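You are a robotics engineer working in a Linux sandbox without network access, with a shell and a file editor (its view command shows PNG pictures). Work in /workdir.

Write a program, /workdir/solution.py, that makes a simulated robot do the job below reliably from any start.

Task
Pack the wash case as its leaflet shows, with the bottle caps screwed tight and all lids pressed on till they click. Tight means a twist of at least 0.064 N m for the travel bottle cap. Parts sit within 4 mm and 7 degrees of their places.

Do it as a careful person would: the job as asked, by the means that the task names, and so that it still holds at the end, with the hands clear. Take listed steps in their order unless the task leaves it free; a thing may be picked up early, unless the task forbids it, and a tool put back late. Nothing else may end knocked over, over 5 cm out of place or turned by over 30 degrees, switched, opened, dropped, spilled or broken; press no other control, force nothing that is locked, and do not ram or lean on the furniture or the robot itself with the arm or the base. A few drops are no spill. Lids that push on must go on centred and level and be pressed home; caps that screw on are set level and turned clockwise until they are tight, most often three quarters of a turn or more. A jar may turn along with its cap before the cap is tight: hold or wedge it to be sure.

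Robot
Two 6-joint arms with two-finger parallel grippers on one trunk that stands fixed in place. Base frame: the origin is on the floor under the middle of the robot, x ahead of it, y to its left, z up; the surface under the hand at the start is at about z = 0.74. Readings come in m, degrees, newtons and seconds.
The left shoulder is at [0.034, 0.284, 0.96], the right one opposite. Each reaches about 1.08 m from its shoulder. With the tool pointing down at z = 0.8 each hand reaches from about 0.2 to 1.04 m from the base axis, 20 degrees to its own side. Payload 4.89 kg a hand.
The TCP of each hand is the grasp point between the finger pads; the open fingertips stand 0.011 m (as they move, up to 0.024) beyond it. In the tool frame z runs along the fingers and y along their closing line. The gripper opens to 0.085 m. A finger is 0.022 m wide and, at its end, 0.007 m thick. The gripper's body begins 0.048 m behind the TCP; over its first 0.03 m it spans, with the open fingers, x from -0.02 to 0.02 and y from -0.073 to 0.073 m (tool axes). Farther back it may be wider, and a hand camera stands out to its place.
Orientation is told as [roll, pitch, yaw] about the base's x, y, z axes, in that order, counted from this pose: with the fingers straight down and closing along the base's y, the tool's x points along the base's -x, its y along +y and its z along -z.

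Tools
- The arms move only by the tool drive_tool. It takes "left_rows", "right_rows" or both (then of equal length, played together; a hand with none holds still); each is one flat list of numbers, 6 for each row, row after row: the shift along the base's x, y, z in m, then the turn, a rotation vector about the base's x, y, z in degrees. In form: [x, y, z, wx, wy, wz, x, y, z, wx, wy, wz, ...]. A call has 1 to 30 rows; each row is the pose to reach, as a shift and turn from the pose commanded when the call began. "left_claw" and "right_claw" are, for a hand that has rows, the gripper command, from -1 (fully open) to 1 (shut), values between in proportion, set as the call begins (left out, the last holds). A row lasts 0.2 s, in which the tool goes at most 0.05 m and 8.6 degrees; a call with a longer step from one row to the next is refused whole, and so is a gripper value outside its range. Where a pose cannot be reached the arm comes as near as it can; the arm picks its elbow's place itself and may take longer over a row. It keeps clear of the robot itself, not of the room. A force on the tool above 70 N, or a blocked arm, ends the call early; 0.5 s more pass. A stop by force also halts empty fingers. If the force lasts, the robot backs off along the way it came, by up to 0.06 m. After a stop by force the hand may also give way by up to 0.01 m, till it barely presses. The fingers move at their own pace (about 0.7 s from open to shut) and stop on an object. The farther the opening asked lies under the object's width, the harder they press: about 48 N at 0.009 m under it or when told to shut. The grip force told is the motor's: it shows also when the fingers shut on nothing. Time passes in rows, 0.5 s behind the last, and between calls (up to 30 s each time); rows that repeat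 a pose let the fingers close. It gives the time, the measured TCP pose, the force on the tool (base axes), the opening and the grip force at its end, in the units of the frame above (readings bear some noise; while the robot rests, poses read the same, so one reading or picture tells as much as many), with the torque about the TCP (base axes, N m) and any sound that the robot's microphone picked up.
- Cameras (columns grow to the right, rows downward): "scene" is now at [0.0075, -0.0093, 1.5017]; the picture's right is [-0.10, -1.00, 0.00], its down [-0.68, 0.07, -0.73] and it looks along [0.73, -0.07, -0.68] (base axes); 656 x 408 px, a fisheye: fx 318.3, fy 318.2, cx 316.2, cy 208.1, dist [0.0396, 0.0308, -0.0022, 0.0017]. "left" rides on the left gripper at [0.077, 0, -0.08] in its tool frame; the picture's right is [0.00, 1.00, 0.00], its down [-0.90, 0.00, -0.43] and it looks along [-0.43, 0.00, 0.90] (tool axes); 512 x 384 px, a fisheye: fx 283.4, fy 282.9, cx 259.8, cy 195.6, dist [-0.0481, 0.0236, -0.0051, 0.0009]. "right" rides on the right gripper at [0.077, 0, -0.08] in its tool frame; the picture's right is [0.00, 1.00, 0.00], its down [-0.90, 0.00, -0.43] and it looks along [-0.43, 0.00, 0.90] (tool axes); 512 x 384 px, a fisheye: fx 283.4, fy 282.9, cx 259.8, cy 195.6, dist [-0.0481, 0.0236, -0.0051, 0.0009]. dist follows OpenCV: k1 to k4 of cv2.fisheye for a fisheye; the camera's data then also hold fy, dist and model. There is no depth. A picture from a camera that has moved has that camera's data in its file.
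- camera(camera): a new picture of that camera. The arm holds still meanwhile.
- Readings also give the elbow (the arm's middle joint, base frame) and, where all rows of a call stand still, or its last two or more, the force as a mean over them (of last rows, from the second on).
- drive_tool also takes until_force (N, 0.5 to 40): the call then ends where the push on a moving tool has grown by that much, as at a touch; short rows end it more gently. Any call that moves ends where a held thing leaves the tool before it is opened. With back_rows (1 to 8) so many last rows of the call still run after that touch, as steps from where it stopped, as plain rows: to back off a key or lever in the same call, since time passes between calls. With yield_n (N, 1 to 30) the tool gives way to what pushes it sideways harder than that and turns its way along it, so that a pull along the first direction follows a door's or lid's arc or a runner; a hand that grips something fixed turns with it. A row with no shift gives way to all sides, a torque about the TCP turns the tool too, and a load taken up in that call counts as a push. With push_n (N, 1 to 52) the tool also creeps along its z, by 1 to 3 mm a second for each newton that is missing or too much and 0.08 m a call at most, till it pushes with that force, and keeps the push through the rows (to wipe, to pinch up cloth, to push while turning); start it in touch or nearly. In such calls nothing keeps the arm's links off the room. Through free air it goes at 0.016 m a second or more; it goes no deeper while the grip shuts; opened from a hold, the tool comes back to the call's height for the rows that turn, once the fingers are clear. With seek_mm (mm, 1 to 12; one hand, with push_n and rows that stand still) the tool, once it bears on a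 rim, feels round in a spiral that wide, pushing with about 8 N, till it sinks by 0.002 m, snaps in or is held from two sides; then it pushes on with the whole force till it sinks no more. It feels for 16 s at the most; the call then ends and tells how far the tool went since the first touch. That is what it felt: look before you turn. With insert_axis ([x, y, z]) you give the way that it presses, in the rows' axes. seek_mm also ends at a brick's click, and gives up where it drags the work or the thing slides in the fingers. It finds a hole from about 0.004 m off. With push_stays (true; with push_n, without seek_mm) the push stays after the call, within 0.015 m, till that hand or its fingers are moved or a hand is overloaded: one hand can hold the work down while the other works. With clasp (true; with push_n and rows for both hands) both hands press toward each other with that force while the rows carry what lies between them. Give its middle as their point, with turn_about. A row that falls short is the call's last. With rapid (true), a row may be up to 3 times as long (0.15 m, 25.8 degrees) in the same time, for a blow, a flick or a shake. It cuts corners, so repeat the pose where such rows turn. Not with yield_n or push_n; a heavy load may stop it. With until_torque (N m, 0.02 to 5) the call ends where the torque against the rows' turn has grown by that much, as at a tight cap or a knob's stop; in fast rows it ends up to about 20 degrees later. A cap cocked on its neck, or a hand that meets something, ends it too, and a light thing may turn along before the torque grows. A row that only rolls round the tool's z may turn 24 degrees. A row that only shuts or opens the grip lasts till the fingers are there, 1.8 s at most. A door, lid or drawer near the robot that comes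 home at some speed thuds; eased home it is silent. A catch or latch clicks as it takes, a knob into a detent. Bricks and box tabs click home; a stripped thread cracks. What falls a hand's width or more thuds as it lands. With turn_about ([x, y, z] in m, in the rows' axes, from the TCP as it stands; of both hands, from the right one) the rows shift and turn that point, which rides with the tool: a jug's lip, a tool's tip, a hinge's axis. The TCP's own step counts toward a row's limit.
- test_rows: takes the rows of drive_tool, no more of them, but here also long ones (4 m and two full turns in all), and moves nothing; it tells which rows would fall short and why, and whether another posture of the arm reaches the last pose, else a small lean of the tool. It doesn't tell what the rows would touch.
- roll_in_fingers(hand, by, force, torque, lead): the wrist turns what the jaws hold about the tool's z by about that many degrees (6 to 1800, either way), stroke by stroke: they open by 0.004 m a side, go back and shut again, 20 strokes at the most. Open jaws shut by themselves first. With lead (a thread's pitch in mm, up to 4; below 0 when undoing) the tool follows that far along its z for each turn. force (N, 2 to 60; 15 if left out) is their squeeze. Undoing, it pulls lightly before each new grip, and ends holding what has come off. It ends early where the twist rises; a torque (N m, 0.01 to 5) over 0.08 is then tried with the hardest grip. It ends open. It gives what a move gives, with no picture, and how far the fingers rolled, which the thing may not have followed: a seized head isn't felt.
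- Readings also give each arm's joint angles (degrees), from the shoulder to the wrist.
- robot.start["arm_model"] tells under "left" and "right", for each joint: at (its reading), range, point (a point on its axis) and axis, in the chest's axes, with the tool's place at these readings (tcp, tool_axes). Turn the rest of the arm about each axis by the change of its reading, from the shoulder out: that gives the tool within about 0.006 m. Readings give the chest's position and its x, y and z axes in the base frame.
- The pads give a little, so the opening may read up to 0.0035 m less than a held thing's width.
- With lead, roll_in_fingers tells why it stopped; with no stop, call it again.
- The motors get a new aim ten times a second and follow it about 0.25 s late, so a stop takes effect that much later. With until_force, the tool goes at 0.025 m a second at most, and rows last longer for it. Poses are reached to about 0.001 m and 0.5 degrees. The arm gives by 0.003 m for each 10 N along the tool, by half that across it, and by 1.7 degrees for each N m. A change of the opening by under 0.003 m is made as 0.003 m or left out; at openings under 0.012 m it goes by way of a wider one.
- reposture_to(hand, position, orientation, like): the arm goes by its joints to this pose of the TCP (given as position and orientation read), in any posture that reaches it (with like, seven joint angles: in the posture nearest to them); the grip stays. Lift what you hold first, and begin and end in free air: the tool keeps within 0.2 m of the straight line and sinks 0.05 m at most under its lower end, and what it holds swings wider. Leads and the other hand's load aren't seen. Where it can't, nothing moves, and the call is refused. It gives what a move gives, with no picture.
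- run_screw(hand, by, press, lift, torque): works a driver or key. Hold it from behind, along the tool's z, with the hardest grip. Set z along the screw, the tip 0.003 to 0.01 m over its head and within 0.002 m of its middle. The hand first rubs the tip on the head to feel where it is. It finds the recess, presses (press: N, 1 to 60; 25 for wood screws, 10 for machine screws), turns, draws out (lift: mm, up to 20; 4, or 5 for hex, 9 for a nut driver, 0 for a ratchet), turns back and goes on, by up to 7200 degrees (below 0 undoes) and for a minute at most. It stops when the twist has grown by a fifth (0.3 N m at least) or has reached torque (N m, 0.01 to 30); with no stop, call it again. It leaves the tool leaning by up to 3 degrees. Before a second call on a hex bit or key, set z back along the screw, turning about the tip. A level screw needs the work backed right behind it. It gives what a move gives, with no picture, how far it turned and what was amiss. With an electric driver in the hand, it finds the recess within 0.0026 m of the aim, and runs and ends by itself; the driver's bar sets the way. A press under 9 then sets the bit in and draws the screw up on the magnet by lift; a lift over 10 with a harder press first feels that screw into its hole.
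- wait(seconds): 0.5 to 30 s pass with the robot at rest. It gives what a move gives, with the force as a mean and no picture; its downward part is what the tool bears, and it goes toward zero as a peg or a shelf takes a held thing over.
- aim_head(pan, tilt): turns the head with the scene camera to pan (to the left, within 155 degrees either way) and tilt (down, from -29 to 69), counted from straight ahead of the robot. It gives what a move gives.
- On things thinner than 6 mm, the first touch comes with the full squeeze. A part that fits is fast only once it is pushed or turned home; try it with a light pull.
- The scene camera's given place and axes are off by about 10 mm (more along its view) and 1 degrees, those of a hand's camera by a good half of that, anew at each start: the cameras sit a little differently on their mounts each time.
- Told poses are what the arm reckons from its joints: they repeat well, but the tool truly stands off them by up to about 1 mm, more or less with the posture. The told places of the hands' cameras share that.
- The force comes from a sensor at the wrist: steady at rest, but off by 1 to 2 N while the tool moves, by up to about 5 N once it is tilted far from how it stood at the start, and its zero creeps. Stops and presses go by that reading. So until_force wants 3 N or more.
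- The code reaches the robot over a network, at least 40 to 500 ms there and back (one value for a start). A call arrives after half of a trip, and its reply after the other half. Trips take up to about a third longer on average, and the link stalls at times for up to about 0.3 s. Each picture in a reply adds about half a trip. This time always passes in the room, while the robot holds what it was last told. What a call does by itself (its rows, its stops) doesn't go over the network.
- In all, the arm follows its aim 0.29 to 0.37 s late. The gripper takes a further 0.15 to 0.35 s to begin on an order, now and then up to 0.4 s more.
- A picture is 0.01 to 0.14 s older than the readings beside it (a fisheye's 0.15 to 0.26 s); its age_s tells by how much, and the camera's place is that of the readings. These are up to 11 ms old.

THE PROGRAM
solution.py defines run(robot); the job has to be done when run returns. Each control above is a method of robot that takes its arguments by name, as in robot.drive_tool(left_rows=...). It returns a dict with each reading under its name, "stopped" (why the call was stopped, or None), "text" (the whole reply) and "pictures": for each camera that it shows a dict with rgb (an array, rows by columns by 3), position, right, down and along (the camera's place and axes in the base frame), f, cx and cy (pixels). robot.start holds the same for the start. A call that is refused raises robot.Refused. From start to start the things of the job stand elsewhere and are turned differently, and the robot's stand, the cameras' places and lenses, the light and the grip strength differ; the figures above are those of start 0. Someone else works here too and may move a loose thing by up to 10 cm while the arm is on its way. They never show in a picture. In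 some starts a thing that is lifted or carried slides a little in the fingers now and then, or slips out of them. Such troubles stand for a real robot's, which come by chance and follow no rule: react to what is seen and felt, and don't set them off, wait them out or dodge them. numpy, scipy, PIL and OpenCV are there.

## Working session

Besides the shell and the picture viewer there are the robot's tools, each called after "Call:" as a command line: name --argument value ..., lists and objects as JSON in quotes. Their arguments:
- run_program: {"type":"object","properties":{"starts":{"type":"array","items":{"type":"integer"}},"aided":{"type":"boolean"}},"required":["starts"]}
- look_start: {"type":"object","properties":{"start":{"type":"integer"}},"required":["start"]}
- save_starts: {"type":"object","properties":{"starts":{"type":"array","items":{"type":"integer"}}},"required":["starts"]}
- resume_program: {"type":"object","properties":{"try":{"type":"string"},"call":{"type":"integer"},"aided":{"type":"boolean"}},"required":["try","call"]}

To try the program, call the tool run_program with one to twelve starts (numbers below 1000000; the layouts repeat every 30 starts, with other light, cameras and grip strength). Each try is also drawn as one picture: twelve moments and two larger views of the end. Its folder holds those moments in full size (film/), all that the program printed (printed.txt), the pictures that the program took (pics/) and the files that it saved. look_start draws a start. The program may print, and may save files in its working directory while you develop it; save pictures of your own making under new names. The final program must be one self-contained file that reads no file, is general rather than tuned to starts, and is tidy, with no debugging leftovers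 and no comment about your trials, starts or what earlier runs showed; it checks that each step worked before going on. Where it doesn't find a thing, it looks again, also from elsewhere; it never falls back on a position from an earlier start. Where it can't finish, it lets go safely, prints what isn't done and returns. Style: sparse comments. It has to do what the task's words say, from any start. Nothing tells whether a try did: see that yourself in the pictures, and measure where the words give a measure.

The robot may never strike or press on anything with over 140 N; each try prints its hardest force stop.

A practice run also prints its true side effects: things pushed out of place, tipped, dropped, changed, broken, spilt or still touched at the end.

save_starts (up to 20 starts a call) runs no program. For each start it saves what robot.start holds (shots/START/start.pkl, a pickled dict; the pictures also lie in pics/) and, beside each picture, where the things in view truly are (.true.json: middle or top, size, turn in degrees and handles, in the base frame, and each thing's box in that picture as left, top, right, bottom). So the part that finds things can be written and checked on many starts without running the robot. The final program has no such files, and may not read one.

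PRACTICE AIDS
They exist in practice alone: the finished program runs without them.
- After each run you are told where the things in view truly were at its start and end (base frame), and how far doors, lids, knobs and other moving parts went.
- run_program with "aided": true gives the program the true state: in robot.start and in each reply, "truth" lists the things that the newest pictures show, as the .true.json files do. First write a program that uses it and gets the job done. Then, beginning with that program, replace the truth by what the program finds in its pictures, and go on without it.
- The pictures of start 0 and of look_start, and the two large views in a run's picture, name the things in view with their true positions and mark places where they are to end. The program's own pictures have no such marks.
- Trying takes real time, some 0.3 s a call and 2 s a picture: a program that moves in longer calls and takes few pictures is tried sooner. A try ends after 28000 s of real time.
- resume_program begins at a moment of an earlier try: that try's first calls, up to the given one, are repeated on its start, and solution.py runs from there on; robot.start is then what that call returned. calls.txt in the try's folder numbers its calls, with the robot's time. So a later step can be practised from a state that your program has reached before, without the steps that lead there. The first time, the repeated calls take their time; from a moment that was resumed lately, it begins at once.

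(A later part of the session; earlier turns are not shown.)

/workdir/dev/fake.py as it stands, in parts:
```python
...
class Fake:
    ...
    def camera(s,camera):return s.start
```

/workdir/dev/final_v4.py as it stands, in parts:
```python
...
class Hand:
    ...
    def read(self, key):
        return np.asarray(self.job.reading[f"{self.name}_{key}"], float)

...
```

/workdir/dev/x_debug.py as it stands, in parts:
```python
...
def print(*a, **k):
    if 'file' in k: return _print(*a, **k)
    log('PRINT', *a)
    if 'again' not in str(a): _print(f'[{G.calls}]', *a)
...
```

```bash
cd /workdir; grep -n "^def \|^class \|    def " solution.py | sed -n 1,200p; sed -n '/^def run/,$p' solution.py
```

```text
17:class Trouble(Exception):
21:class Moved(Trouble):
25:class NoWay(Trouble):
31:def frame(shift=(0, 0, 0), turn=(0, 0, 0)):
39:def upright(x=0.0, y=0.0, z=0.0, yaw=0.0):
43:def tool_pose(position, yaw, pitch=0.0, roll=0.0):
47:def tool_angles(pose):
51:def shifted(pose, shift):
57:def lifted(pose, height):
61:def backed_off(tool, height):
68:def nudged(pose, shift, turn):
73:def turn_between(a, b):
77:def put(pose, points):
81:def lowest(pose, points):
85:def highest(pose, points):
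89:def yaw_of(pose):
93:def lean_of(pose):
97:def wrap(angle):
101:def norm(v):
105:def unit(v):
109:def dot(a, b):
121:class Solid:
124:    def __init__(self, half_x, half_y, radius, levels, x=0.0, y=0.0):
133:    def distance(self, points):
140:    def skin(self):
146:    def ring(self, inset, z):
152:def cylinder(radius, levels, x=0.0, y=0.0):
157:class Hold:
167:class Kind:
179:    def __post_init__(self):
186:    def distance(self, points):
190:def bottle(colour):
195:def pot(colour):
225:class Seat:
277:def label_colours(rgb):
299:def told_pose(picture):
306:class View:
309:    def __init__(self, picture, hand=None):
321:    def pose(self):
324:    def project(self, points):
332:    def rays(self, pixels):
339:    def edges(self):
346:    def remoteness(self, point):
353:    def where(self, colour):
357:    def cover(self, clouds, grow=0):
366:def widened(image, cells):
370:def sample(image, pixels, outside=0.0, smooth=cv2.INTER_LINEAR):
376:def outline(view, kind, pose, count=90):
412:def trace(view, own, hidden, points, directions, reach, lenient=False):
450:class Fit:
456:    def matched(self):
460:    def slack(self):
465:    def update(self, before):
470:    def share(self):
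474:    def sure(self):
478:    def absent(self):
482:def fit(kind, pose, views, masks, give, about=None, floor=0.0, reach=12.0, lenient=False, calibrate=False):
524:class Imprint:
527:    def __init__(self, part, view, hidden):
543:    def slid(self, slides):
550:    def follow(self, view, local):
556:        def match(poses):
574:def tip_reach(opening):
579:def link(sections, spacing):
590:def gripper(opening):
610:def grasp(hold, turn, tilt):
619:def pad(opening):
626:class Posture:
635:def posture(side, poses):
661:def spheres(side, poses, opening, load=None, every=1):
674:def plan_grid(pose, size, cell, z):
681:def find_table(views, guess=None):
703:def find_leaflet(views, table):
738:class Thing:
741:    def __init__(self, name, kind, host=None, seat=None):
748:    def pose(self):
753:    def set(self, pose, parent=None):
757:    def lose(self):
766:    def middle(self):
770:    def home(self):
774:    def set_in(self):
778:    def recentre(self):
784:    def stands_on(self, other):
788:    def floor(self):
792:    def distance(self, points):
795:    def clouds(self):
799:class World:
800:    def __init__(self, things):
804:    def known(self):
807:    def missing(self):
810:    def standing(self):
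813:    def skyline(self):
817:    def relief(self, margin):
828:    def edge_gap(self, points):
831:    def room_gap(self, points):
840:    def room_cost(self, hand, poses, points, radii, margin):
849:    def crowding(self, hand, poses, opening, load=None, ignore=None, margin=MM):
873:    def fingers(view):
877:    def hidden(self, view, thing):
890:    def measure(self, thing, views, give, guess=None, **options):
906:    def colour_votes(self, colour, view, grids, behind=None):
914:    def candidates(self, kind, views, count):
939:    def locate(self, thing, views):
950:    def search(self, views):
959:    def plausible(self, thing, pose, views):
966:    def observe(self, view, wanted=()):
974:    def track(self, thing, view, wanted):
992:    def sightings(self, kind, views):
1011:    def landed_home(self, part, views):
1025:    def recognise(self, part, views, point):
1055:def right_way_round(kind, pose, views, masks):
1057:    def contrast(pose):
1073:def hollowness(pose, views):
1091:def rows_along(way, step):
1100:def cheapest_way(nodes, rates, start, end):
1119:class Hand:
1122:    def __init__(self, job, name):
1130:    def other(self):
1133:    def read(self, key):
1137:    def pose(self):
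1141:    def opening(self):
1145:    def wrench(self):
1149:    def load(self):
1152:    def holds(self, hold):
1155:    def check_grip(self):
1161:    def load_points(self):
1164:    def drive(self, poses, opening=None, free=True, **options):
1192:    def coordinates(self, pose):
1196:    def between(self, start, goal, step=0.04):
1199:    def go(self, goal, step=0.04, rest=0, **options):
1202:    def grip(self, opening, free=True):
1205:    def push(self, force, poses=None, **options):
1209:    def raised(self, poses, opening, load=None):
1214:    def passing(self, poses, relief):
1224:    def route(self, goal):
1256:    def travel(self, goal, opening=None):
1268:    def rise(self, rest=0):
1274:    def follow(self, poses, opening=None):
1283:    def park(self):
1291:    def viewpoint(self, target, distance, turn=0, slant=0):
1306:    def picture(self):
1319:class Grip:
1327:def wide(hold):
1331:def ajar(hold):
1335:def turns(kind):
1339:def work_cost(hand, poses, opening, load=None, ignore=None, margin=MM):
1352:def best_placing(hand, part, opening, local, goals, margin=0.0):
1360:def grips(part, hold, tilt):
1381:def plan_transfer(hands, part, goals, opening):
1399:def plan_stroke(hands, cap):
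1420:def plan_press(hands, lid):
1443:class Job:
1444:    def __init__(self, robot):
1454:    def note(self, reading):
1460:    def view_of(self, hand, target, distance, turn=0, slant=0):
1472:    def survey(self):
1491:    def calibrate(self, hand, first):
1517:    def hand_for(self, target):
1520:    def lookouts(self):
1524:    def find(self, *wanted):
1542:    def find_upright(self, thing):
1551:    def find_fallen(self, part):
1553:        def views_round(target, distance):
1558:        def points():
1570:    def look(self, hand, *wanted, within=0.012):
1583:    def follow_slide(self, hand, view):
1585:        def share(local):
1598:    def refine(self, thing, view):
1607:    def homes(self, part):
1610:    def free_spots(self, part, around):
1625:    def pick(self, part, hand, grip):
1651:    def take_over(self, hand, part, hold):
1669:    def set_down(self, hand, spots):
1687:    def place(self, hand):
1698:        def tool_at(offset):
1701:        def crowding(offsets):
1726:    def lower(self, hand, way):
1741:    def fetch(self, part):
1754:    def bring(self, part):
1773:    def stage(self, part):
1786:    def screw(self, cap):
1800:        def turning(by):
1837:    def press(self, lid):
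1864:    def pack(self, part):
1884:    def finish(self):
1897:def next_turn(left, squeeze):
1906:def corner_ways(part):
1921:class Centring:
1924:    def __init__(self, part):
1931:    def best(self):
1934:    def blocked(self, wrench, rim_height, foot):
1944:def run(robot):
def run(robot):
    job = Job(robot)
    try:
        job.survey()
        for part in job.parts:
            job.pack(part)
    except Exception as trouble:
        print(f"Stopped: {trouble}.")
    if job.world.leaflet is not None:
        job.finish()
    left = [part.name for part in job.parts if not part.done]
    print("Not done: " + ", ".join(left) + "." if left else "The wash case is packed and shut.")
```

```bash
cd /workdir; for s in 3013 3021 3014 3017 3022 3024; do echo == $s; tail -n 110 runs/061_start$s/calls.txt | cut -c1-110 | awk 'NR%1==0' | head -0; done; tail -n 90 runs/061_start3013/calls.txt | cut -c1-160; ls runs/061_start3013/pics | tail -30; sed -n 1786,1896p solution.py
```

```text
== 3013
== 3021
== 3014
== 3017
== 3022
== 3024
416 933.6 s drive_tool
417 933.8 s camera
418 934.9 s drive_tool
419 937.1 s drive_tool
420 937.2 s camera
421 939.6 s drive_tool
422 939.7 s camera
423 945.0 s drive_tool
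424 945.2 s camera
425 947.2 s drive_tool
426 949.0 s drive_tool
427 950.2 s drive_tool
428 952.6 s drive_tool
429 955.4 s drive_tool
430 957.6 s drive_tool
431 959.9 s drive_tool
432 960.0 s camera
433 965.4 s drive_tool
434 971.3 s drive_tool
435 971.4 s camera
436 976.8 s drive_tool
437 977.0 s camera
438 978.1 s drive_tool
439 983.1 s drive_tool
440 983.2 s camera
441 984.5 s drive_tool
442 986.7 s drive_tool
443 986.9 s camera
444 989.2 s drive_tool
445 989.3 s camera
446 996.8 s drive_tool
447 997.8 s drive_tool
448 998.0 s camera
449 1000.4 s drive_tool
450 1002.6 s drive_tool
451 1003.8 s drive_tool
452 1006.2 s drive_tool
453 1007.9 s drive_tool
454 1010.1 s drive_tool
455 1012.1 s drive_tool
456 1012.3 s camera
457 1017.7 s drive_tool
458 1017.8 s camera
459 1021.4 s drive_tool
460 1023.5 s drive_tool
461 1025.5 s drive_tool
462 1027.5 s drive_tool
463 1029.2 s drive_tool
464 1030.6 s drive_tool
465 1036.3 s drive_tool
466 1038.1 s drive_tool
467 1038.2 s camera
468 1043.4 s drive_tool
469 1043.5 s camera
470 1044.6 s drive_tool
471 1046.0 s drive_tool
472 1046.2 s camera
473 1047.3 s drive_tool
474 1049.9 s drive_tool
475 1050.0 s camera
476 1052.3 s drive_tool
477 1052.5 s camera
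478 1060.2 s drive_tool
479 1062.6 s drive_tool
480 1062.7 s camera
481 1065.9 s drive_tool
482 1070.7 s drive_tool
483 1071.9 s drive_tool
484 1074.3 s drive_tool
485 1076.1 s drive_tool
486 1076.2 s camera
487 1079.3 s drive_tool
488 1080.7 s drive_tool
489 1081.9 s drive_tool
490 1084.1 s drive_tool
491 1086.5 s drive_tool
492 1088.9 s drive_tool
493 1091.2 s drive_tool
494 1093.6 s drive_tool
495 1095.2 s drive_tool
496 1095.3 s camera
497 1101.2 s drive_tool
498 1103.0 s drive_tool
499 1103.1 s camera
500 1104.4 s drive_tool
501 1106.5 s drive_tool
502 1108.5 s drive_tool
503 1110.5 s drive_tool
504 1112.2 s drive_tool
505 1117.5 s drive_tool
491_right.json
491_right.png
494_right.json
494_right.png
496_right.json
496_right.png
499_right.json
499_right.png
507_right.json
507_right.png
509_right.json
509_right.png
519_right.json
519_right.png
521_right.json
521_right.png
524_right.json
524_right.png
527_right.json
527_right.png
529_right.json
529_right.png
532_right.json
532_right.png
538_right.json
538_right.png
549_right.json
549_right.png
552_right.json
552_right.png
    def screw(self, cap):
        """Runs the cap down its thread, pressing to wedge the bottle, and on till the twist stops it twice running."""
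        plan = plan_stroke(self.hands, cap)
        if plan is None:
            raise Trouble(f"no hand can turn the {cap.name}")
        hand, grip, span = plan
        hold = CAP.holds[0]
        hand.other.park()
        hand.travel(hand.raised(cap.pose @ grip, wide(hold)), wide(hold))
        if not (self.refine(cap, self.look(hand, self.case)).sure
                and hand.go(cap.pose @ grip, 0.005, rest=2, until_force=7)):
            cap.lose()
            raise Trouble(f"the {cap.name} does not sit level on its neck")

        def turning(by):
            held = inverse(cap.pose) @ hand.aim
            return [cap.pose @ upright(yaw=-angle) @ held for angle in np.linspace(0, by, int(abs(by) / 8) + 2)[1:]]

        stops = 0
        for _ in range(16):
            hand.grip(0.0, free=False)
            if not hand.holds(hold):
                hand.grip(wide(hold))
                cap.lose()
                raise Trouble(f"the fingers missed the {cap.name}")
            first, angle = hand.pose, 0
            while angle < span - 15 and stops < 2:
                by, push, twist = next_turn(THREAD - cap.turned - angle, float(hand.read("grasp_force")))
                hand.push(push)
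                stops = 0 if hand.push(push, turning(min(by, span - angle)), until_torque=twist) else stops + 1
                angle = (10 - yaw_of(hand.pose @ inverse(first))) % 360 - 10
                # Fingers that have crept down the cap may be turning the bottle instead.
                if (cap.home @ grip)[2, 3] - hand.pose[2, 3] > 4.5 * MM:
                    stops, cap.turned = 0, min(cap.turned, THREAD - 10 - angle)
                    break
            cap.turned += angle
            hand.push(1)
            left = max(THREAD - cap.turned, 0)
            due = cap.home[2, 3] + cap.seat.loose * MM * left / THREAD
            cap.set(lifted(cap.pose, max(hand.pose[2, 3] - first[2, 3], due - cap.pose[2, 3])), cap.parent)
            hand.grip(ajar(hold) + 4 * MM)
            if cap.pose[2, 3] > due + 2.2 * MM or stops == 2 and left:
                cap.lose()
                raise Trouble(f"the {cap.name} binds before it is down")
            if stops == 2:
                cap.set(cap.home, cap.parent)
                return
            hand.drive(turning(-angle))
            hand.go(cap.pose @ grip, rest=2)
        raise Trouble(f"the {cap.name} does not get tight")

    def press(self, lid):
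        """Presses the lid's middle with the shut fingers, harder each time, till it clicks."""
        plan = plan_press(self.hands, lid)
        if plan is None:
            raise Trouble(f"no hand can press the {lid.name}")
        hand, touch = plan
        hand.other.park()
        hand.travel(hand.raised(lid.pose @ touch, 0.0), 0.0)
        self.look(hand, self.case)
        if (hand.go(lifted(lid.pose @ touch, 0.006), 0.005, until_force=6)
                and hand.go(lifted(lid.pose @ touch, -0.009), 0.0015, rest=2, free=False, until_force=5)):
            lid.lose()
            raise Trouble(f"the fingers find no {lid.name} to press")
        height = hand.pose[2, 3] - (lid.pose @ touch)[2, 3]
        for force in (20, 32, 43, 52, 52):
            if "snap" not in self.sounds and height < 3.5 * MM:
                hand.push(force)
                height = hand.pose[2, 3] - (lid.pose @ touch)[2, 3]
        hand.go(lifted(hand.aim, 0.035), 0.01)
        if "snap" not in self.sounds or height > 2.5 * MM:
            print(f"the {lid.name} does not click home; taking it off again")
            lid.set(lifted(lid.pose, max(height, 0)), lid.host)
            self.stage(lid)
        lid.set(lifted(lid.pose, lid.home[2, 3] - lid.pose[2, 3]), lid.host)

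    # ------------------------------------------------------------ the whole

    def pack(self, part):
        """Brings and fastens a part, starting over after any trouble that has not come up too often yet."""
        troubles = []
        while not part.done:
            try:
                if part.parent not in self.hands:
                    self.find(self.case, part)
                if part.fallen or part.parent is not part.host:
                    self.sounds = ""
                    self.bring(part)
                if part.seat.fasten:
                    (self.screw if part.seat.fasten == "screw" else self.press)(part)
                    part.recentre()
                part.done = True
            except (Trouble, self.robot.Refused) as trouble:
                troubles.append(str(trouble))
                if troubles.count(troubles[-1]) > 5 or len(troubles) > 20:
                    raise
                print(f"{trouble}; trying again")

    def finish(self):
        """Puts down whatever is still held, and takes the hands out of the way."""
        for hand in sorted(self.hands, key=lambda hand: hand.parked):
            try:
                if hand.load:
                    self.set_down(hand, self.free_spots(hand.load, hand.load.last_seen))
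                elif hand.opening > 5 * MM and hand.read("grasp_force") > 6:
                    hand.grip(hand.opening + 8 * MM)
                hand.park()
            except (Trouble, self.robot.Refused) as trouble:
                print(trouble)
```

```bash
cd /workdir; for s in 3013 3021 3014 3017 3022 3024; do echo == $s; tail -n 170 runs/061_start$s/calls.txt | awk '{printf "%s%s", ($4=="camera"?"c":($4=="drive_tool"?"d":"?")), (NR%10==0?"("$1") ":"")} END{print ""}'; done; cat dev/cfg.json; ls dev | head -80
```

```text
== 3013
dddddcddcd(345) ddddddcdcd(355) dcddcdcdcd(365) ddddddcdcd(375) ddddddcdcd(385) dcddcdcdcd(395) ddddcddddd(405) ddddcdcdcd(415) dcddcdcdcd(425) ddddddcddc(435) dcddcddcdc(445) ddcddddddd(455) cdcddddddd(465) dcdcddcddc(475) dcddcddddd(485) cddddddddd(495) cddcdddddd(505) 
== 3021
ddddddcdcd(350) ddddddcdcd(360) dcddcdcddc(370) dddddddcdc(380) dddddddcdc(390) ddcddcdcdc(400) dddddddcdd(410) cdcddcddcd(420) cdcddddddd(430) cdcdcddcdd(440) cdcdcddddd(450) cdddddddcd(460) ddddddddcd(470) cdddddddcd(480) dcddcddcdc(490) ddcddddddd(500) cdcddddddd(510) 
== 3014
dddddddcdc(499) dddddddcdd(509) cddcddcdcd(519) dcddddddcd(529) dddddddcdd(539) ddddddcddd(549) ddcddddddd(559) dcdddddddd(569) cddddddcdd(579) ddddddcddd(589) dddddcdddd(599) dcdddddddd(609) cddddddddd(619) dcdddcddcd(629) dcddcddcdc(639) ddcddddddd(649) cddcdddddd(659) 
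== 3017
ddcdcddddd(492) dcdcddcddc(502) dcddcddddd(512) dcdddddddd(522) cddddddddc(532) dddddcdddd(542) ddddcddddd(552) dddcdddddd(562) cddddddddc(572) ddddddddcd(582) ddddcddddd(592) dddcdddddd(602) ddddcdddcd(612) cdcddcddcd(622) cddcdddddc(632) dddddddddc(642) dcdddddddd(652) 
== 3022
ddcddcdcdc(420) dddddddcdc(430) dddddddcdc(440) ddcddcdcdc(450) dddddcdddd(460) dddddcdcdc(470) ddcddcdcdc(480) dddddddcdc(490) dcddcddcdc(500) ddcdddddcd(510) ddddddcddd(520) ddddcddddd(530) cddddddddd(540) cdcddddddd(550) cdcddcddcd(560) cddcdddddd(570) dcdcdddddd(580) 
== 3024
dddddcdcdd(344) ddddddcdcd(354) dcddcdcdcd(364) ddddddcdcd(374) ddddddcdcd(384) dcddcdcddc(394) dddddddcdd(404) cdcddcddcd(414) cddcdddddd(424) dcdcdcddcd(434) dcdcdcdddd(444) dcdddddddc(454) dddddddddc(464) dcdddddddd(474) cdcddcddcd(484) cddcdddddd(494) dcdcdddddd(504) 
{}
b1.pkl
b1.py
b2.py
b3.py
b4.py
ba.py
build.sh
c1.pkl
c2.pkl
cam.py
carries.pkl
cfg.json
col0.py
conf.py
data.py
e1.py
e10.py
e11.py
e12.py
e13.py
e14.py
e15.py
e16.py
e17.py
e2.py
e3.py
e4.py
e5.py
e6.py
e7.py
e8.py
e9.py
ed.py
endoff.py
ev.sh
fake.py
fallen.py
final_v1.py
final_v2.py
final_v3.py
final_v4.py
flip.py
grips.py
h1.pkl
h2.pkl
h3.pkl
held.py
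hist.py
ins.py
k0left.npy
kin.py
leaf.py
lg.sh
lib0.py
lib1.py
mont.py
mv.py
o1.txt
o2.txt
r1.py
raw.py
reach.py
reach_bad.pkl
rp.py
scat.py
show.py
sl2.pkl
sl2.py
sl3.py
slides.py
sol.py
src
src_bak1
src_bak2
src_bak3
src_bak4
src_bak5
src_bak6
src_bak7
survey.pkl
```

```bash
cd /workdir; cat > solution.py <<'EOF'
def run(robot):
    seen = {}
    def note(r):
        t = r.get("truth") or []
        items = t.items() if isinstance(t, dict) else enumerate(t)
        for k, v in items:
            seen[str(v.get("name", k)) if isinstance(v, dict) else str(k)] = v
    note(robot.start)
    for cam in ("scene", "left", "right"):
        note(robot.camera(camera=cam))
    for pan, tilt in ((-25, 42), (20, 42)):
        robot.aim_head(pan=pan, tilt=tilt)
        note(robot.camera(camera="scene"))
    for k, v in seen.items():
        print(k, {a: b for a, b in v.items() if a not in ("box", "name")} if isinstance(v, dict) else v)
EOF
rm -rf __pycache__; ls shots | head -3; f=$(find shots -name '*.true.json' | head -1); head -c 900 $f
```

```text
0
1
10
{"time_s": 0.0, "things": [{"name": "wash case", "centre": [0.809, -0.029, 0.757], "size": [0.218, 0.143, 0.034], "yaw": -73.0, "tilt": 0, "foot_top_z": [0.74, 0.774], "box": [266, 111, 340, 159]}, {"name": "shampoo bottle", "centre": [0.646, 0.126, 0.781], "size": [0.036, 0.036, 0.083], "yaw": 119.0, "tilt": 0, "foot_top_z": [0.74, 0.823], "box": [246, 155, 262, 182]}, {"name": "shower gel bottle", "centre": [0.73, 0.286, 0.781], "size": [0.036, 0.036, 0.083], "yaw": 105.0, "tilt": 0, "foot_top_z": [0.74, 0.823], "box": [198, 141, 215, 166]}, {"name": "conditioner bottle", "centre": [0.712, 0.207, 0.781], "size": [0.036, 0.036, 0.083], "yaw": 98.0, "tilt": 0, "foot_top_z": [0.74, 0.823], "box": [221, 142, 238, 168]}, {"name":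 "day cream pot", "centre": [0.647, 0.023, 0.754], "size": [0.042, 0.042, 0.028], "yaw": 118.0, "tilt": 0, "foot_top_z": [0.74, 0.768], "box": [282, 163, 296, 178]}
```

Call:
resume_program --try "061_start3013" --call 468 --aided true

```text
start 3013: the program ran to its end; ended at 1047 s after 7 calls; force stops 0; side effects: none; picture: runs/062_start3013/film.png
truly, at the start (base frame, m): wash case middle [0.782, -0.05, 0.757], turned -90.0 degrees; shampoo bottle middle [0.818, 0.297, 0.781], turned -170.0 degrees; shower gel bottle middle [0.817, 0.111, 0.781], turned -81.0 degrees; conditioner bottle middle [0.897, 0.312, 0.781], turned -149.0 degrees; day cream pot middle [0.844, 0.192, 0.754], turned -3.0 degrees; night cream pot middle [0.762, 0.217, 0.754], turned -18.0 degrees; toothbrush tube middle [0.73, 0.096, 0.789], turned -179.0 degrees; travel soap dish middle [0.63, 0.091, 0.749], turned 77.0 degrees; guest soap middle [0.65, -0.005, 0.752], turned 29.0 degrees; travel bottle cap middle [0.916, -0.14, 0.75], turned -102.0 degrees; travel bottle cap middle [0.614, 0.397, 0.75], turned 44.0 degrees; travel bottle cap middle [0.815, 0.426, 0.75], turned 30.0 degrees; cream pot lid middle [0.902, 0.126, 0.748], turned -79.0 degrees; cream pot lid middle [0.729, 0.299, 0.748], turned -142.0 degrees; soap dish lid middle [0.681, -0.401, 0.751], turned -155.0 degrees; wash case lid middle [0.868, -0.371, 0.797], turned -3.0 degrees
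truly, at the end (base frame, m): wash case middle [0.781, -0.049, 0.757], turned -90.0 degrees; shampoo bottle middle [0.814, 0.025, 0.789], turned 112.0 degrees; shower gel bottle middle [0.814, -0.028, 0.789], turned -152.0 degrees; conditioner bottle middle [0.814, -0.079, 0.789], turned -19.0 degrees; toothbrush tube middle [0.814, -0.129, 0.794], turned 91.0 degrees; travel soap dish middle [0.751, -0.103, 0.775], turned 91.0 degrees; travel bottle cap middle [0.814, 0.025, 0.828], turned 172.0 degrees; travel bottle cap middle [0.814, -0.079, 0.828], turned 5.0 degrees; travel bottle cap middle [0.814, -0.028, 0.828], turned -12.0 degrees; cream pot lid middle [0.751, 0.025, 0.795], turned -6.0 degrees; cream pot lid middle [0.751, -0.03, 0.795], turned 178.0 degrees; soap dish lid middle [0.751, -0.103, 0.789], turned 91.0 degrees; wash case lid middle [0.868, -0.371, 0.797], turned -3.0 degrees; wash case leaflet middle [1.063, -0.036, 0.873], turned -90.0 degrees
wash case {'centre': [0.781, -0.049, 0.757], 'size': [0.218, 0.143, 0.034], 'yaw': -90.0, 'tilt': 0, 'foot_top_z': [0.74, 0.774]}
shampoo bottle {'centre': [0.814, 0.025, 0.789], 'size': [0.036, 0.036, 0.083], 'yaw': 112.0, 'tilt': 0, 'foot_top_z': [0.748, 0.831]}
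shower gel bottle {'centre': [0.814, -0.028, 0.789], 'size': [0.036, 0.036, 0.083], 'yaw': -152.0, 'tilt': 0, 'foot_top_z': [0.748, 0.831]}
conditioner bottle {'centre': [0.814, -0.079, 0.789], 'size': [0.036, 0.036, 0.083], 'yaw': -19.0, 'tilt': 0, 'foot_top_z': [0.748, 0.831]}
day cream pot {'centre': [0.751, 0.025, 0.779], 'size': [0.042, 0.042, 0.028], 'yaw': -44.0, 'tilt': 0, 'foot_top_z': [0.765, 0.793]}
night cream pot {'centre': [0.751, -0.03, 0.779], 'size': [0.042, 0.042, 0.028], 'yaw': -149.0, 'tilt': 0, 'foot_top_z': [0.765, 0.793]}
toothbrush tube {'centre': [0.814, -0.129, 0.794], 'size': [0.026, 0.026, 0.098], 'yaw': 91.0, 'tilt': 0, 'foot_top_z': [0.745, 0.843]}
travel soap dish {'centre': [0.751, -0.103, 0.775], 'size': [0.08, 0.056, 0.019], 'yaw': 91.0, 'tilt': 0, 'foot_top_z': [0.766, 0.785]}
guest soap {'centre': [0.751, -0.105, 0.783], 'size': [0.062, 0.038, 0.024], 'yaw': 90.0, 'tilt': 0, 'foot_top_z': [0.771, 0.795]}
travel bottle cap {'centre': [0.814, -0.028, 0.828], 'size': [0.03, 0.03, 0.02], 'yaw': -12.0, 'tilt': 0, 'foot_top_z': [0.818, 0.838]}
cream pot lid {'centre': [0.751, -0.03, 0.795], 'size': [0.042, 0.042, 0.016], 'yaw': 178.0, 'tilt': 0, 'foot_top_z': [0.787, 0.803]}
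soap dish lid {'centre': [0.751, -0.103, 0.789], 'size': [0.08, 0.056, 0.022], 'yaw': 91.0, 'tilt': 0, 'foot_top_z': [0.778, 0.8]}
wash case lid {'centre': [0.868, -0.371, 0.797], 'size': [0.218, 0.143, 0.114], 'yaw': -3.0, 'tilt': 0, 'foot_top_z': [0.74, 0.854]}
wash case leaflet {'centre': [1.063, -0.036, 0.873], 'size': [0.42, 0.193, 0.265], 'yaw': -90.0, 'tilt': 0, 'foot_top_z': [0.74, 1.005]}
```

```bash
cd /workdir; cat > solution.py <<'EOF'
def run(robot):
    seen = {}
    def note(r):
        for v in r.get("truth") or []:
            seen[(v["name"], tuple(round(c, 2) for c in v["centre"]))] = v
    note(robot.start)
    for cam in ("scene", "left", "right"):
        note(robot.camera(camera=cam))
    for pan, tilt in ((-25, 42), (20, 42)):
        robot.aim_head(pan=pan, tilt=tilt)
        note(robot.camera(camera="scene"))
    for k, v in sorted(seen.items()):
        print(k[0], v["centre"], v["yaw"], v["tilt"])
EOF
rm -rf __pycache__
```

```text
(no output)
```

Call:
resume_program --try "061_start3021" --call 482 --aided true

```text
start 3021: the program ran to its end; ended at 969 s after 7 calls; force stops 0; side effects: none; picture: runs/063_start3021/film.png
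truly, at the start (base frame, m): wash case middle [0.789, -0.004, 0.757], turned -91.0 degrees; shampoo bottle middle [0.837, 0.201, 0.781], turned -109.0 degrees; shower gel bottle middle [0.824, 0.267, 0.781], turned 169.0 degrees; conditioner bottle middle [0.902, 0.324, 0.781], turned 42.0 degrees; day cream pot middle [0.641, 0.399, 0.754], turned 149.0 degrees; night cream pot middle [0.668, 0.128, 0.754], turned -152.0 degrees; toothbrush tube middle [0.681, 0.266, 0.789], turned 65.0 degrees; travel soap dish middle [0.65, -0.137, 0.749], turned 77.0 degrees; guest soap middle [0.704, -0.267, 0.752], turned -59.0 degrees; travel bottle cap middle [0.689, 0.332, 0.75], turned 5.0 degrees; travel bottle cap middle [0.687, 0.207, 0.75], turned 171.0 degrees; travel bottle cap middle [0.617, 0.207, 0.75], turned -58.0 degrees; cream pot lid middle [0.91, 0.022, 0.748], turned 158.0 degrees; cream pot lid middle [0.603, 0.33, 0.748], turned -4.0 degrees; soap dish lid middle [0.669, -0.379, 0.751], turned -134.0 degrees; wash case lid middle [0.864, -0.331, 0.797], turned -65.0 degrees
truly, at the end (base frame, m): wash case middle [0.79, -0.004, 0.757], turned -92.0 degrees; shampoo bottle middle [0.826, 0.068, 0.789], turned 142.0 degrees; shower gel bottle middle [0.824, 0.016, 0.789], turned 101.0 degrees; conditioner bottle middle [0.821, -0.035, 0.789], turned 111.0 degrees; day cream pot middle [0.763, 0.072, 0.779], turned 87.0 degrees; toothbrush tube middle [0.818, -0.084, 0.794], turned 172.0 degrees; travel soap dish middle [0.756, -0.056, 0.775], turned 88.0 degrees; travel bottle cap middle [0.824, 0.016, 0.828], turned 137.0 degrees; travel bottle cap middle [0.826, 0.068, 0.828], turned 131.0 degrees; travel bottle cap middle [0.821, -0.035, 0.828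], turned -8.0 degrees; cream pot lid middle [0.763, 0.072, 0.795], turned 55.0 degrees; cream pot lid middle [0.76, 0.017, 0.795], turned -143.0 degrees; soap dish lid middle [0.756, -0.056, 0.789], turned -92.0 degrees; wash case lid middle [0.864, -0.331, 0.797], turned -65.0 degrees; wash case leaflet middle [1.061, 0.03, 0.873], turned -87.0 degrees
conditioner bottle [0.821, -0.035, 0.789] 111.0 0
cream pot lid [0.76, 0.017, 0.795] -143.0 0
cream pot lid [0.763, 0.072, 0.795] 55.0 0
day cream pot [0.763, 0.072, 0.779] 87.0 0
guest soap [0.758, -0.056, 0.783] -92.0 0
night cream pot [0.76, 0.017, 0.779] -135.0 0
shampoo bottle [0.826, 0.068, 0.789] 142.0 0
shower gel bottle [0.824, 0.016, 0.789] 101.0 0
soap dish lid [0.756, -0.056, 0.789] -92.0 0
toothbrush tube [0.818, -0.084, 0.794] 172.0 0
travel bottle cap [0.821, -0.035, 0.828] -8.0 0
travel bottle cap [0.824, 0.016, 0.828] 137.0 0
travel bottle cap [0.826, 0.068, 0.828] 131.0 0
travel soap dish [0.756, -0.056, 0.775] 88.0 0
wash case [0.79, -0.004, 0.757] -92.0 0
wash case leaflet [1.061, 0.03, 0.873] -87.0 0
wash case lid [0.864, -0.331, 0.797] -65.0 0
```

Call:
resume_program --try "061_start3014" --call 510 --aided true

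```text
start 3014: the program ran to its end; ended at 1077 s after 7 calls; force stops 0; side effects: none; picture: runs/064_start3014/film.png
truly, at the start (base frame, m): wash case middle [0.887, 0.064, 0.757], turned -88.0 degrees; shampoo bottle middle [0.9, 0.318, 0.781], turned 18.0 degrees; shower gel bottle middle [0.869, 0.246, 0.781], turned -4.0 degrees; conditioner bottle middle [0.727, 0.46, 0.781], turned 8.0 degrees; day cream pot middle [0.757, 0.321, 0.754], turned -13.0 degrees; night cream pot middle [0.784, 0.572, 0.754], turned -93.0 degrees; toothbrush tube middle [0.705, 0.244, 0.789], turned 89.0 degrees; travel soap dish middle [0.756, -0.057, 0.749], turned -74.0 degrees; guest soap middle [0.775, -0.175, 0.752], turned -122.0 degrees; travel bottle cap middle [0.943, 0.566, 0.75], turned 54.0 degrees; travel bottle cap middle [0.89, 0.383, 0.75], turned 91.0 degrees; travel bottle cap middle [0.909, 0.473, 0.75], turned -133.0 degrees; cream pot lid middle [0.734, 0.185, 0.748], turned -151.0 degrees; cream pot lid middle [1.089, 0.435, 0.748], turned 132.0 degrees; soap dish lid middle [0.742, -0.287, 0.751], turned 116.0 degrees; wash case lid middle [0.95, -0.3, 0.797], turned 117.0 degrees
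truly, at the end (base frame, m): wash case middle [0.889, 0.065, 0.757], turned -89.0 degrees; shampoo bottle middle [0.92, 0.139, 0.789], turned 127.0 degrees; shower gel bottle middle [0.921, 0.087, 0.789], turned 93.0 degrees; conditioner bottle middle [0.923, 0.035, 0.789], turned 165.0 degrees; day cream pot middle [0.856, 0.139, 0.779], turned -71.0 degrees; night cream pot middle [0.858, 0.084, 0.779], turned -129.0 degrees; toothbrush tube middle [0.924, -0.013, 0.794], turned 50.0 degrees; travel bottle cap middle [0.923, 0.035, 0.828], turned 61.0 degrees; travel bottle cap middle [0.921, 0.087, 0.828], turned -13.0 degrees; travel bottle cap middle [0.92, 0.139, 0.828], turned -153.0 degrees; cream pot lid middle [0.856, 0.139, 0.795], turned -160.0 degrees; cream pot lid middle [0.858, 0.084, 0.795], turned 88.0 degrees; soap dish lid middle [0.86, 0.011, 0.789], turned 92.0 degrees; wash case lid middle [0.95, -0.3, 0.797], turned 117.0 degrees
conditioner bottle [0.923, 0.035, 0.789] 165.0 0
cream pot lid [0.858, 0.084, 0.795] 88.0 0
cream pot lid [0.856, 0.139, 0.795] -160.0 0
day cream pot [0.856, 0.139, 0.779] -71.0 0
guest soap [0.86, 0.009, 0.783] -89.0 0
night cream pot [0.858, 0.084, 0.779] -129.0 0
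shampoo bottle [0.92, 0.139, 0.789] 127.0 0
shower gel bottle [0.921, 0.087, 0.789] 93.0 0
soap dish lid [0.86, 0.011, 0.789] 92.0 0
toothbrush tube [0.924, -0.013, 0.794] 50.0 0
travel bottle cap [0.923, 0.035, 0.828] 61.0 0
travel bottle cap [0.921, 0.087, 0.828] -13.0 0
travel bottle cap [0.92, 0.139, 0.828] -153.0 0
travel soap dish [0.86, 0.011, 0.775] 92.0 0
wash case [0.889, 0.065, 0.757] -89.0 0
wash case lid [0.95, -0.3, 0.797] 117.0 0
```

Call:
resume_program --try "061_start3017" --call 494 --aided true

```text
start 3017: the program ran to its end; ended at 1074 s after 7 calls; force stops 0; side effects: none; picture: runs/065_start3017/film.png
truly, at the start (base frame, m): wash case middle [0.887, -0.078, 0.757], turned 89.0 degrees; shampoo bottle middle [0.9, 0.325, 0.781], turned 120.0 degrees; shower gel bottle middle [1.013, 0.357, 0.781], turned -100.0 degrees; conditioner bottle middle [0.868, 0.251, 0.781], turned -156.0 degrees; day cream pot middle [0.789, 0.422, 0.754], turned -153.0 degrees; night cream pot middle [0.733, -0.053, 0.754], turned 155.0 degrees; toothbrush tube middle [0.751, 0.108, 0.789], turned -161.0 degrees; travel soap dish middle [0.76, -0.21, 0.749], turned -80.0 degrees; guest soap middle [0.679, -0.194, 0.752], turned -65.0 degrees; travel bottle cap middle [1.055, 0.285, 0.75], turned 39.0 degrees; travel bottle cap middle [0.721, 0.041, 0.75], turned 179.0 degrees; travel bottle cap middle [0.684, 0.372, 0.75], turned -54.0 degrees; cream pot lid middle [0.873, 0.144, 0.748], turned 21.0 degrees; cream pot lid middle [0.751, 0.178, 0.748], turned 46.0 degrees; soap dish lid middle [0.782, -0.376, 0.751], turned 73.0 degrees; wash case lid middle [0.948, -0.427, 0.797], turned -106.0 degrees
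truly, at the end (base frame, m): wash case middle [0.886, -0.079, 0.757], turned 89.0 degrees; shampoo bottle middle [0.854, -0.153, 0.789], turned -21.0 degrees; shower gel bottle middle [0.855, -0.1, 0.789], turned 108.0 degrees; conditioner bottle middle [0.856, -0.049, 0.789], turned 62.0 degrees; day cream pot middle [0.915, -0.153, 0.779], turned -126.0 degrees; night cream pot middle [0.917, -0.1, 0.779], turned -165.0 degrees; toothbrush tube middle [0.855, 0.0, 0.794], turned 163.0 degrees; travel bottle cap middle [0.855, -0.1, 0.828], turned 86.0 degrees; travel bottle cap middle [0.856, -0.049, 0.828], turned 34.0 degrees; travel bottle cap middle [0.854, -0.153, 0.828], turned -54.0 degrees; cream pot lid middle [0.915, -0.153, 0.795], turned -63.0 degrees; cream pot lid middle [0.917, -0.1, 0.795], turned 25.0 degrees; soap dish lid middle [0.918, -0.026, 0.789], turned 89.0 degrees; wash case lid middle [0.948, -0.427, 0.797], turned -106.0 degrees; wash case leaflet middle [1.101, -0.02, 0.873], turned -93.0 degrees
conditioner bottle [0.856, -0.049, 0.789] 62.0 0
cream pot lid [0.915, -0.153, 0.795] -63.0 0
cream pot lid [0.917, -0.1, 0.795] 25.0 0
day cream pot [0.915, -0.153, 0.779] -126.0 0
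guest soap [0.916, -0.028, 0.783] -91.0 0
night cream pot [0.917, -0.1, 0.779] -165.0 0
shampoo bottle [0.854, -0.153, 0.789] -21.0 0
shower gel bottle [0.855, -0.1, 0.789] 108.0 0
soap dish lid [0.918, -0.026, 0.789] 89.0 0
toothbrush tube [0.855, 0.0, 0.794] 163.0 0
travel bottle cap [0.854, -0.153, 0.828] -54.0 0
travel bottle cap [0.855, -0.1, 0.828] 86.0 0
travel bottle cap [0.856, -0.049, 0.828] 34.0 0
travel soap dish [0.918, -0.026, 0.775] 89.0 0
wash case [0.886, -0.079, 0.757] 89.0 0
wash case leaflet [1.101, -0.02, 0.873] -93.0 0
wash case lid [0.948, -0.427, 0.797] -106.0 0
```

Call:
resume_program --try "061_start3022" --call 551 --aided true

```text
start 3022: the program ran to its end; ended at 1138 s after 7 calls; force stops 0; side effects: none; picture: runs/066_start3022/film.png
truly, at the start (base frame, m): wash case middle [0.797, -0.08, 0.757], turned -91.0 degrees; shampoo bottle middle [0.667, 0.144, 0.781], turned 95.0 degrees; shower gel bottle middle [0.811, 0.25, 0.781], turned -95.0 degrees; conditioner bottle middle [0.708, 0.243, 0.781], turned -95.0 degrees; day cream pot middle [0.663, 0.053, 0.754], turned 150.0 degrees; night cream pot middle [0.784, 0.079, 0.754], turned -69.0 degrees; toothbrush tube middle [0.857, 0.114, 0.789], turned -148.0 degrees; travel soap dish middle [0.716, -0.346, 0.749], turned -155.0 degrees; guest soap middle [0.618, -0.247, 0.752], turned -83.0 degrees; travel bottle cap middle [0.908, 0.037, 0.75], turned 103.0 degrees; travel bottle cap middle [0.716, 0.313, 0.75], turned 160.0 degrees; travel bottle cap middle [0.615, 0.313, 0.75], turned -99.0 degrees; cream pot lid middle [0.627, -0.122, 0.748], turned -158.0 degrees; cream pot lid middle [0.621, -0.043, 0.748], turned -16.0 degrees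; soap dish lid middle [0.699, -0.48, 0.751], turned 0.0 degrees; wash case lid middle [0.927, -0.416, 0.797], turned 64.0 degrees
truly, at the end (base frame, m): wash case middle [0.882, -0.169, 0.757], turned -90.0 degrees; shampoo bottle middle [0.915, -0.095, 0.789], turned 68.0 degrees; shower gel bottle middle [0.915, -0.148, 0.789], turned 71.0 degrees; conditioner bottle middle [0.915, -0.2, 0.789], turned -147.0 degrees; day cream pot middle [0.852, -0.094, 0.779], turned 63.0 degrees; night cream pot middle [0.851, -0.15, 0.779], turned -20.0 degrees; toothbrush tube middle [0.914, -0.249, 0.794], turned -164.0 degrees; travel soap dish middle [0.85, -0.224, 0.775], turned 90.0 degrees; travel bottle cap middle [0.915, -0.095, 0.828], turned -83.0 degrees; travel bottle cap middle [0.915, -0.148, 0.828], turned -44.0 degrees; travel bottle cap middle [0.915, -0.2, 0.828], turned 13.0 degrees; cream pot lid middle [0.852, -0.094, 0.795], turned -48.0 degrees; cream pot lid middle [0.851, -0.15, 0.795], turned -96.0 degrees; soap dish lid middle [0.85, -0.224, 0.789], turned 90.0 degrees; wash case lid middle [0.927, -0.416, 0.797], turned 64.0 degrees; wash case leaflet middle [1.055, -0.024, 0.873], turned -90.0 degrees
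conditioner bottle [0.915, -0.2, 0.789] -147.0 0
cream pot lid [0.851, -0.15, 0.795] -96.0 0
cream pot lid [0.852, -0.094, 0.795] -48.0 0
day cream pot [0.852, -0.094, 0.779] 63.0 0
guest soap [0.85, -0.223, 0.783] -90.0 0
night cream pot [0.851, -0.15, 0.779] -20.0 0
shampoo bottle [0.915, -0.095, 0.789] 68.0 0
shower gel bottle [0.915, -0.148, 0.789] 71.0 0
soap dish lid [0.85, -0.224, 0.789] 90.0 0
toothbrush tube [0.914, -0.249, 0.794] -164.0 0
travel bottle cap [0.915, -0.2, 0.828] 13.0 0
travel bottle cap [0.915, -0.148, 0.828] -44.0 0
travel bottle cap [0.915, -0.095, 0.828] -83.0 0
travel soap dish [0.85, -0.224, 0.775] 90.0 0
wash case [0.882, -0.169, 0.757] -90.0 0
wash case leaflet [1.055, -0.024, 0.873] -90.0 0
wash case lid [0.927, -0.416, 0.797] 64.0 0
```

Call:
resume_program --try "061_start3024" --call 475 --aided true

```text
start 3024: the program ran to its end; ended at 974 s after 7 calls; force stops 0; side effects: none; picture: runs/067_start3024/film.png
truly, at the start (base frame, m): wash case middle [0.671, -0.365, 0.757], turned -53.0 degrees; shampoo bottle middle [0.954, -0.412, 0.781], turned -19.0 degrees; shower gel bottle middle [0.732, -0.559, 0.781], turned -36.0 degrees; conditioner bottle middle [0.804, -0.054, 0.781], turned -131.0 degrees; day cream pot middle [0.863, -0.175, 0.754], turned -25.0 degrees; night cream pot middle [0.77, -0.188, 0.754], turned -92.0 degrees; toothbrush tube middle [0.826, -0.29, 0.789], turned 36.0 degrees; travel soap dish middle [0.514, -0.479, 0.749], turned 148.0 degrees; guest soap middle [0.534, -0.712, 0.752], turned -38.0 degrees; travel bottle cap middle [1.009, -0.211, 0.75], turned -110.0 degrees; travel bottle cap middle [0.796, -0.491, 0.75], turned 26.0 degrees; travel bottle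 cap middle [1.018, -0.44, 0.75], turned -127.0 degrees; cream pot lid middle [0.696, -0.145, 0.748], turned 56.0 degrees; cream pot lid middle [0.93, -0.333, 0.748], turned 153.0 degrees; soap dish lid middle [0.447, -0.582, 0.751], turned -105.0 degrees; wash case lid middle [0.355, -0.763, 0.797], turned 41.0 degrees
truly, at the end (base frame, m): wash case middle [0.671, -0.366, 0.757], turned -54.0 degrees; shampoo bottle middle [0.654, -0.287, 0.789], turned -146.0 degrees; shower gel bottle middle [0.685, -0.329, 0.789], turned -62.0 degrees; conditioner bottle middle [0.715, -0.372, 0.789], turned -157.0 degrees; day cream pot middle [0.603, -0.324, 0.779], turned -106.0 degrees; night cream pot middle [0.635, -0.37, 0.779], turned -31.0 degrees; toothbrush tube middle [0.744, -0.412, 0.794], turned 26.0 degrees; travel soap dish middle [0.677, -0.429, 0.775], turned -54.0 degrees; travel bottle cap middle [0.685, -0.329, 0.828], turned -46.0 degrees; travel bottle cap middle [0.654, -0.287, 0.828], turned 130.0 degrees; travel bottle cap middle [0.715, -0.372, 0.828], turned 164.0 degrees; cream pot lid middle [0.635, -0.37, 0.795], turned 36.0 degrees; cream pot lid middle [0.603, -0.324, 0.795], turned 54.0 degrees; soap dish lid middle [0.677, -0.429, 0.789], turned -53.0 degrees; wash case lid middle [0.355, -0.763, 0.797], turned 41.0 degrees; wash case leaflet middle [0.835, -0.665, 0.873], turned -135.0 degrees
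conditioner bottle [0.715, -0.372, 0.789] -157.0 0
cream pot lid [0.603, -0.324, 0.795] 54.0 0
cream pot lid [0.635, -0.37, 0.795] 36.0 0
day cream pot [0.603, -0.324, 0.779] -106.0 0
guest soap [0.675, -0.429, 0.783] 126.0 0
night cream pot [0.635, -0.37, 0.779] -31.0 0
shampoo bottle [0.654, -0.287, 0.789] -146.0 0
shower gel bottle [0.685, -0.329, 0.789] -62.0 0
soap dish lid [0.677, -0.429, 0.789] -53.0 0
toothbrush tube [0.744, -0.412, 0.794] 26.0 0
travel bottle cap [0.654, -0.287, 0.828] 130.0 0
travel bottle cap [0.685, -0.329, 0.828] -46.0 0
travel bottle cap [0.715, -0.372, 0.828] 164.0 0
travel soap dish [0.677, -0.429, 0.775] -54.0 0
wash case [0.671, -0.366, 0.757] -54.0 0
wash case leaflet [0.835, -0.665, 0.873] -135.0 0
wash case lid [0.355, -0.763, 0.797] 41.0 0
```

```bash
cd /workdir; cp dev/final_v4.py solution.py; rm -rf __pycache__; cmp solution.py dev/final_v4.py && echo restored
```

```text
restored
```

```bash
cd /workdir; cmp solution.py dev/final_v4.py && echo "solution == final_v4"; cmp solution.py runs/061_start3013/solution.py && echo "solution == file of run 061"; ls -d __pycache__ 2>/dev/null; wc -l solution.py; python3 -B -c "import ast;ast.parse(open('solution.py').read());print('parses')"; grep -nE "open\(|truth|imwrite|pickle" solution.py; head -70 runs/061_start3022/calls.txt | awk '{printf "%s:%s:%s ", $1,$2,substr($4,1,3)} END{print ""}'; ls runs/061_start3022/pics | grep png | head -40 | tr '\n' ' '
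```

```text
solution == final_v4
solution == file of run 061
1955 solution.py
parses
1:2.9:dri 2:6.0:dri 3:6.2:cam 4:9.0:dri 5:9.1:cam 6:13.1:dri 7:13.2:cam 8:17.7:dri 9:17.9:cam 10:22.3:dri 11:22.4:cam 12:26.9:dri 13:27.0:cam 14:33.3:dri 15:37.9:dri 16:38.0:cam 17:42.8:dri 18:42.9:cam 19:47.6:dri 20:47.7:cam 21:52.4:dri 22:52.6:cam 23:62.8:dri 24:62.9:cam 25:69.0:dri 26:69.1:cam 27:72.7:dri 28:72.8:cam 29:73.8:dri 30:76.4:dri 31:76.5:cam 32:77.5:dri 33:80.8:dri 34:80.9:cam 35:83.2:dri 36:83.3:cam 37:88.9:dri 38:89.1:cam 39:90.1:dri 40:91.8:dri 41:92.9:dri 42:95.1:dri 43:99.5:dri 44:101.7:dri 45:103.5:dri 46:103.7:cam 47:108.9:dri 48:109.0:cam 49:114.7:dri 50:116.8:dri 51:116.9:cam 52:117.9:dri 53:120.4:dri 54:120.5:cam 55:121.6:dri 56:124.9:dri 57:125.0:cam 58:127.3:dri 59:127.4:cam 60:134.6:dri 61:136.7:dri 62:136.8:cam 63:137.9:dri 64:139.6:dri 65:140.8:dri 66:142.8:dri 67:147.4:dri 68:149.5:dri 69:151.5:dri 70:151.6:cam 
000_left.png 000_right.png 000_scene.png 004_right.png 006_right.png 009_right.png 011_right.png 014_right.png 016_right.png 020_left.png 023_left.png 025_left.png 028_left.png 031_left.png 034_left.png 036_left.png 040_left.png 043_left.png 046_left.png 049_left.png 059_left.png 062_left.png 066_left.png 069_left.png 073_left.png 075_left.png 079_left.png 089_left.png 091_left.png 095_left.png 098_left.png 102_left.png 104_left.png 108_left.png 112_left.png 118_left.png 120_left.png 123_left.png 125_left.png 129_right.png 
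```

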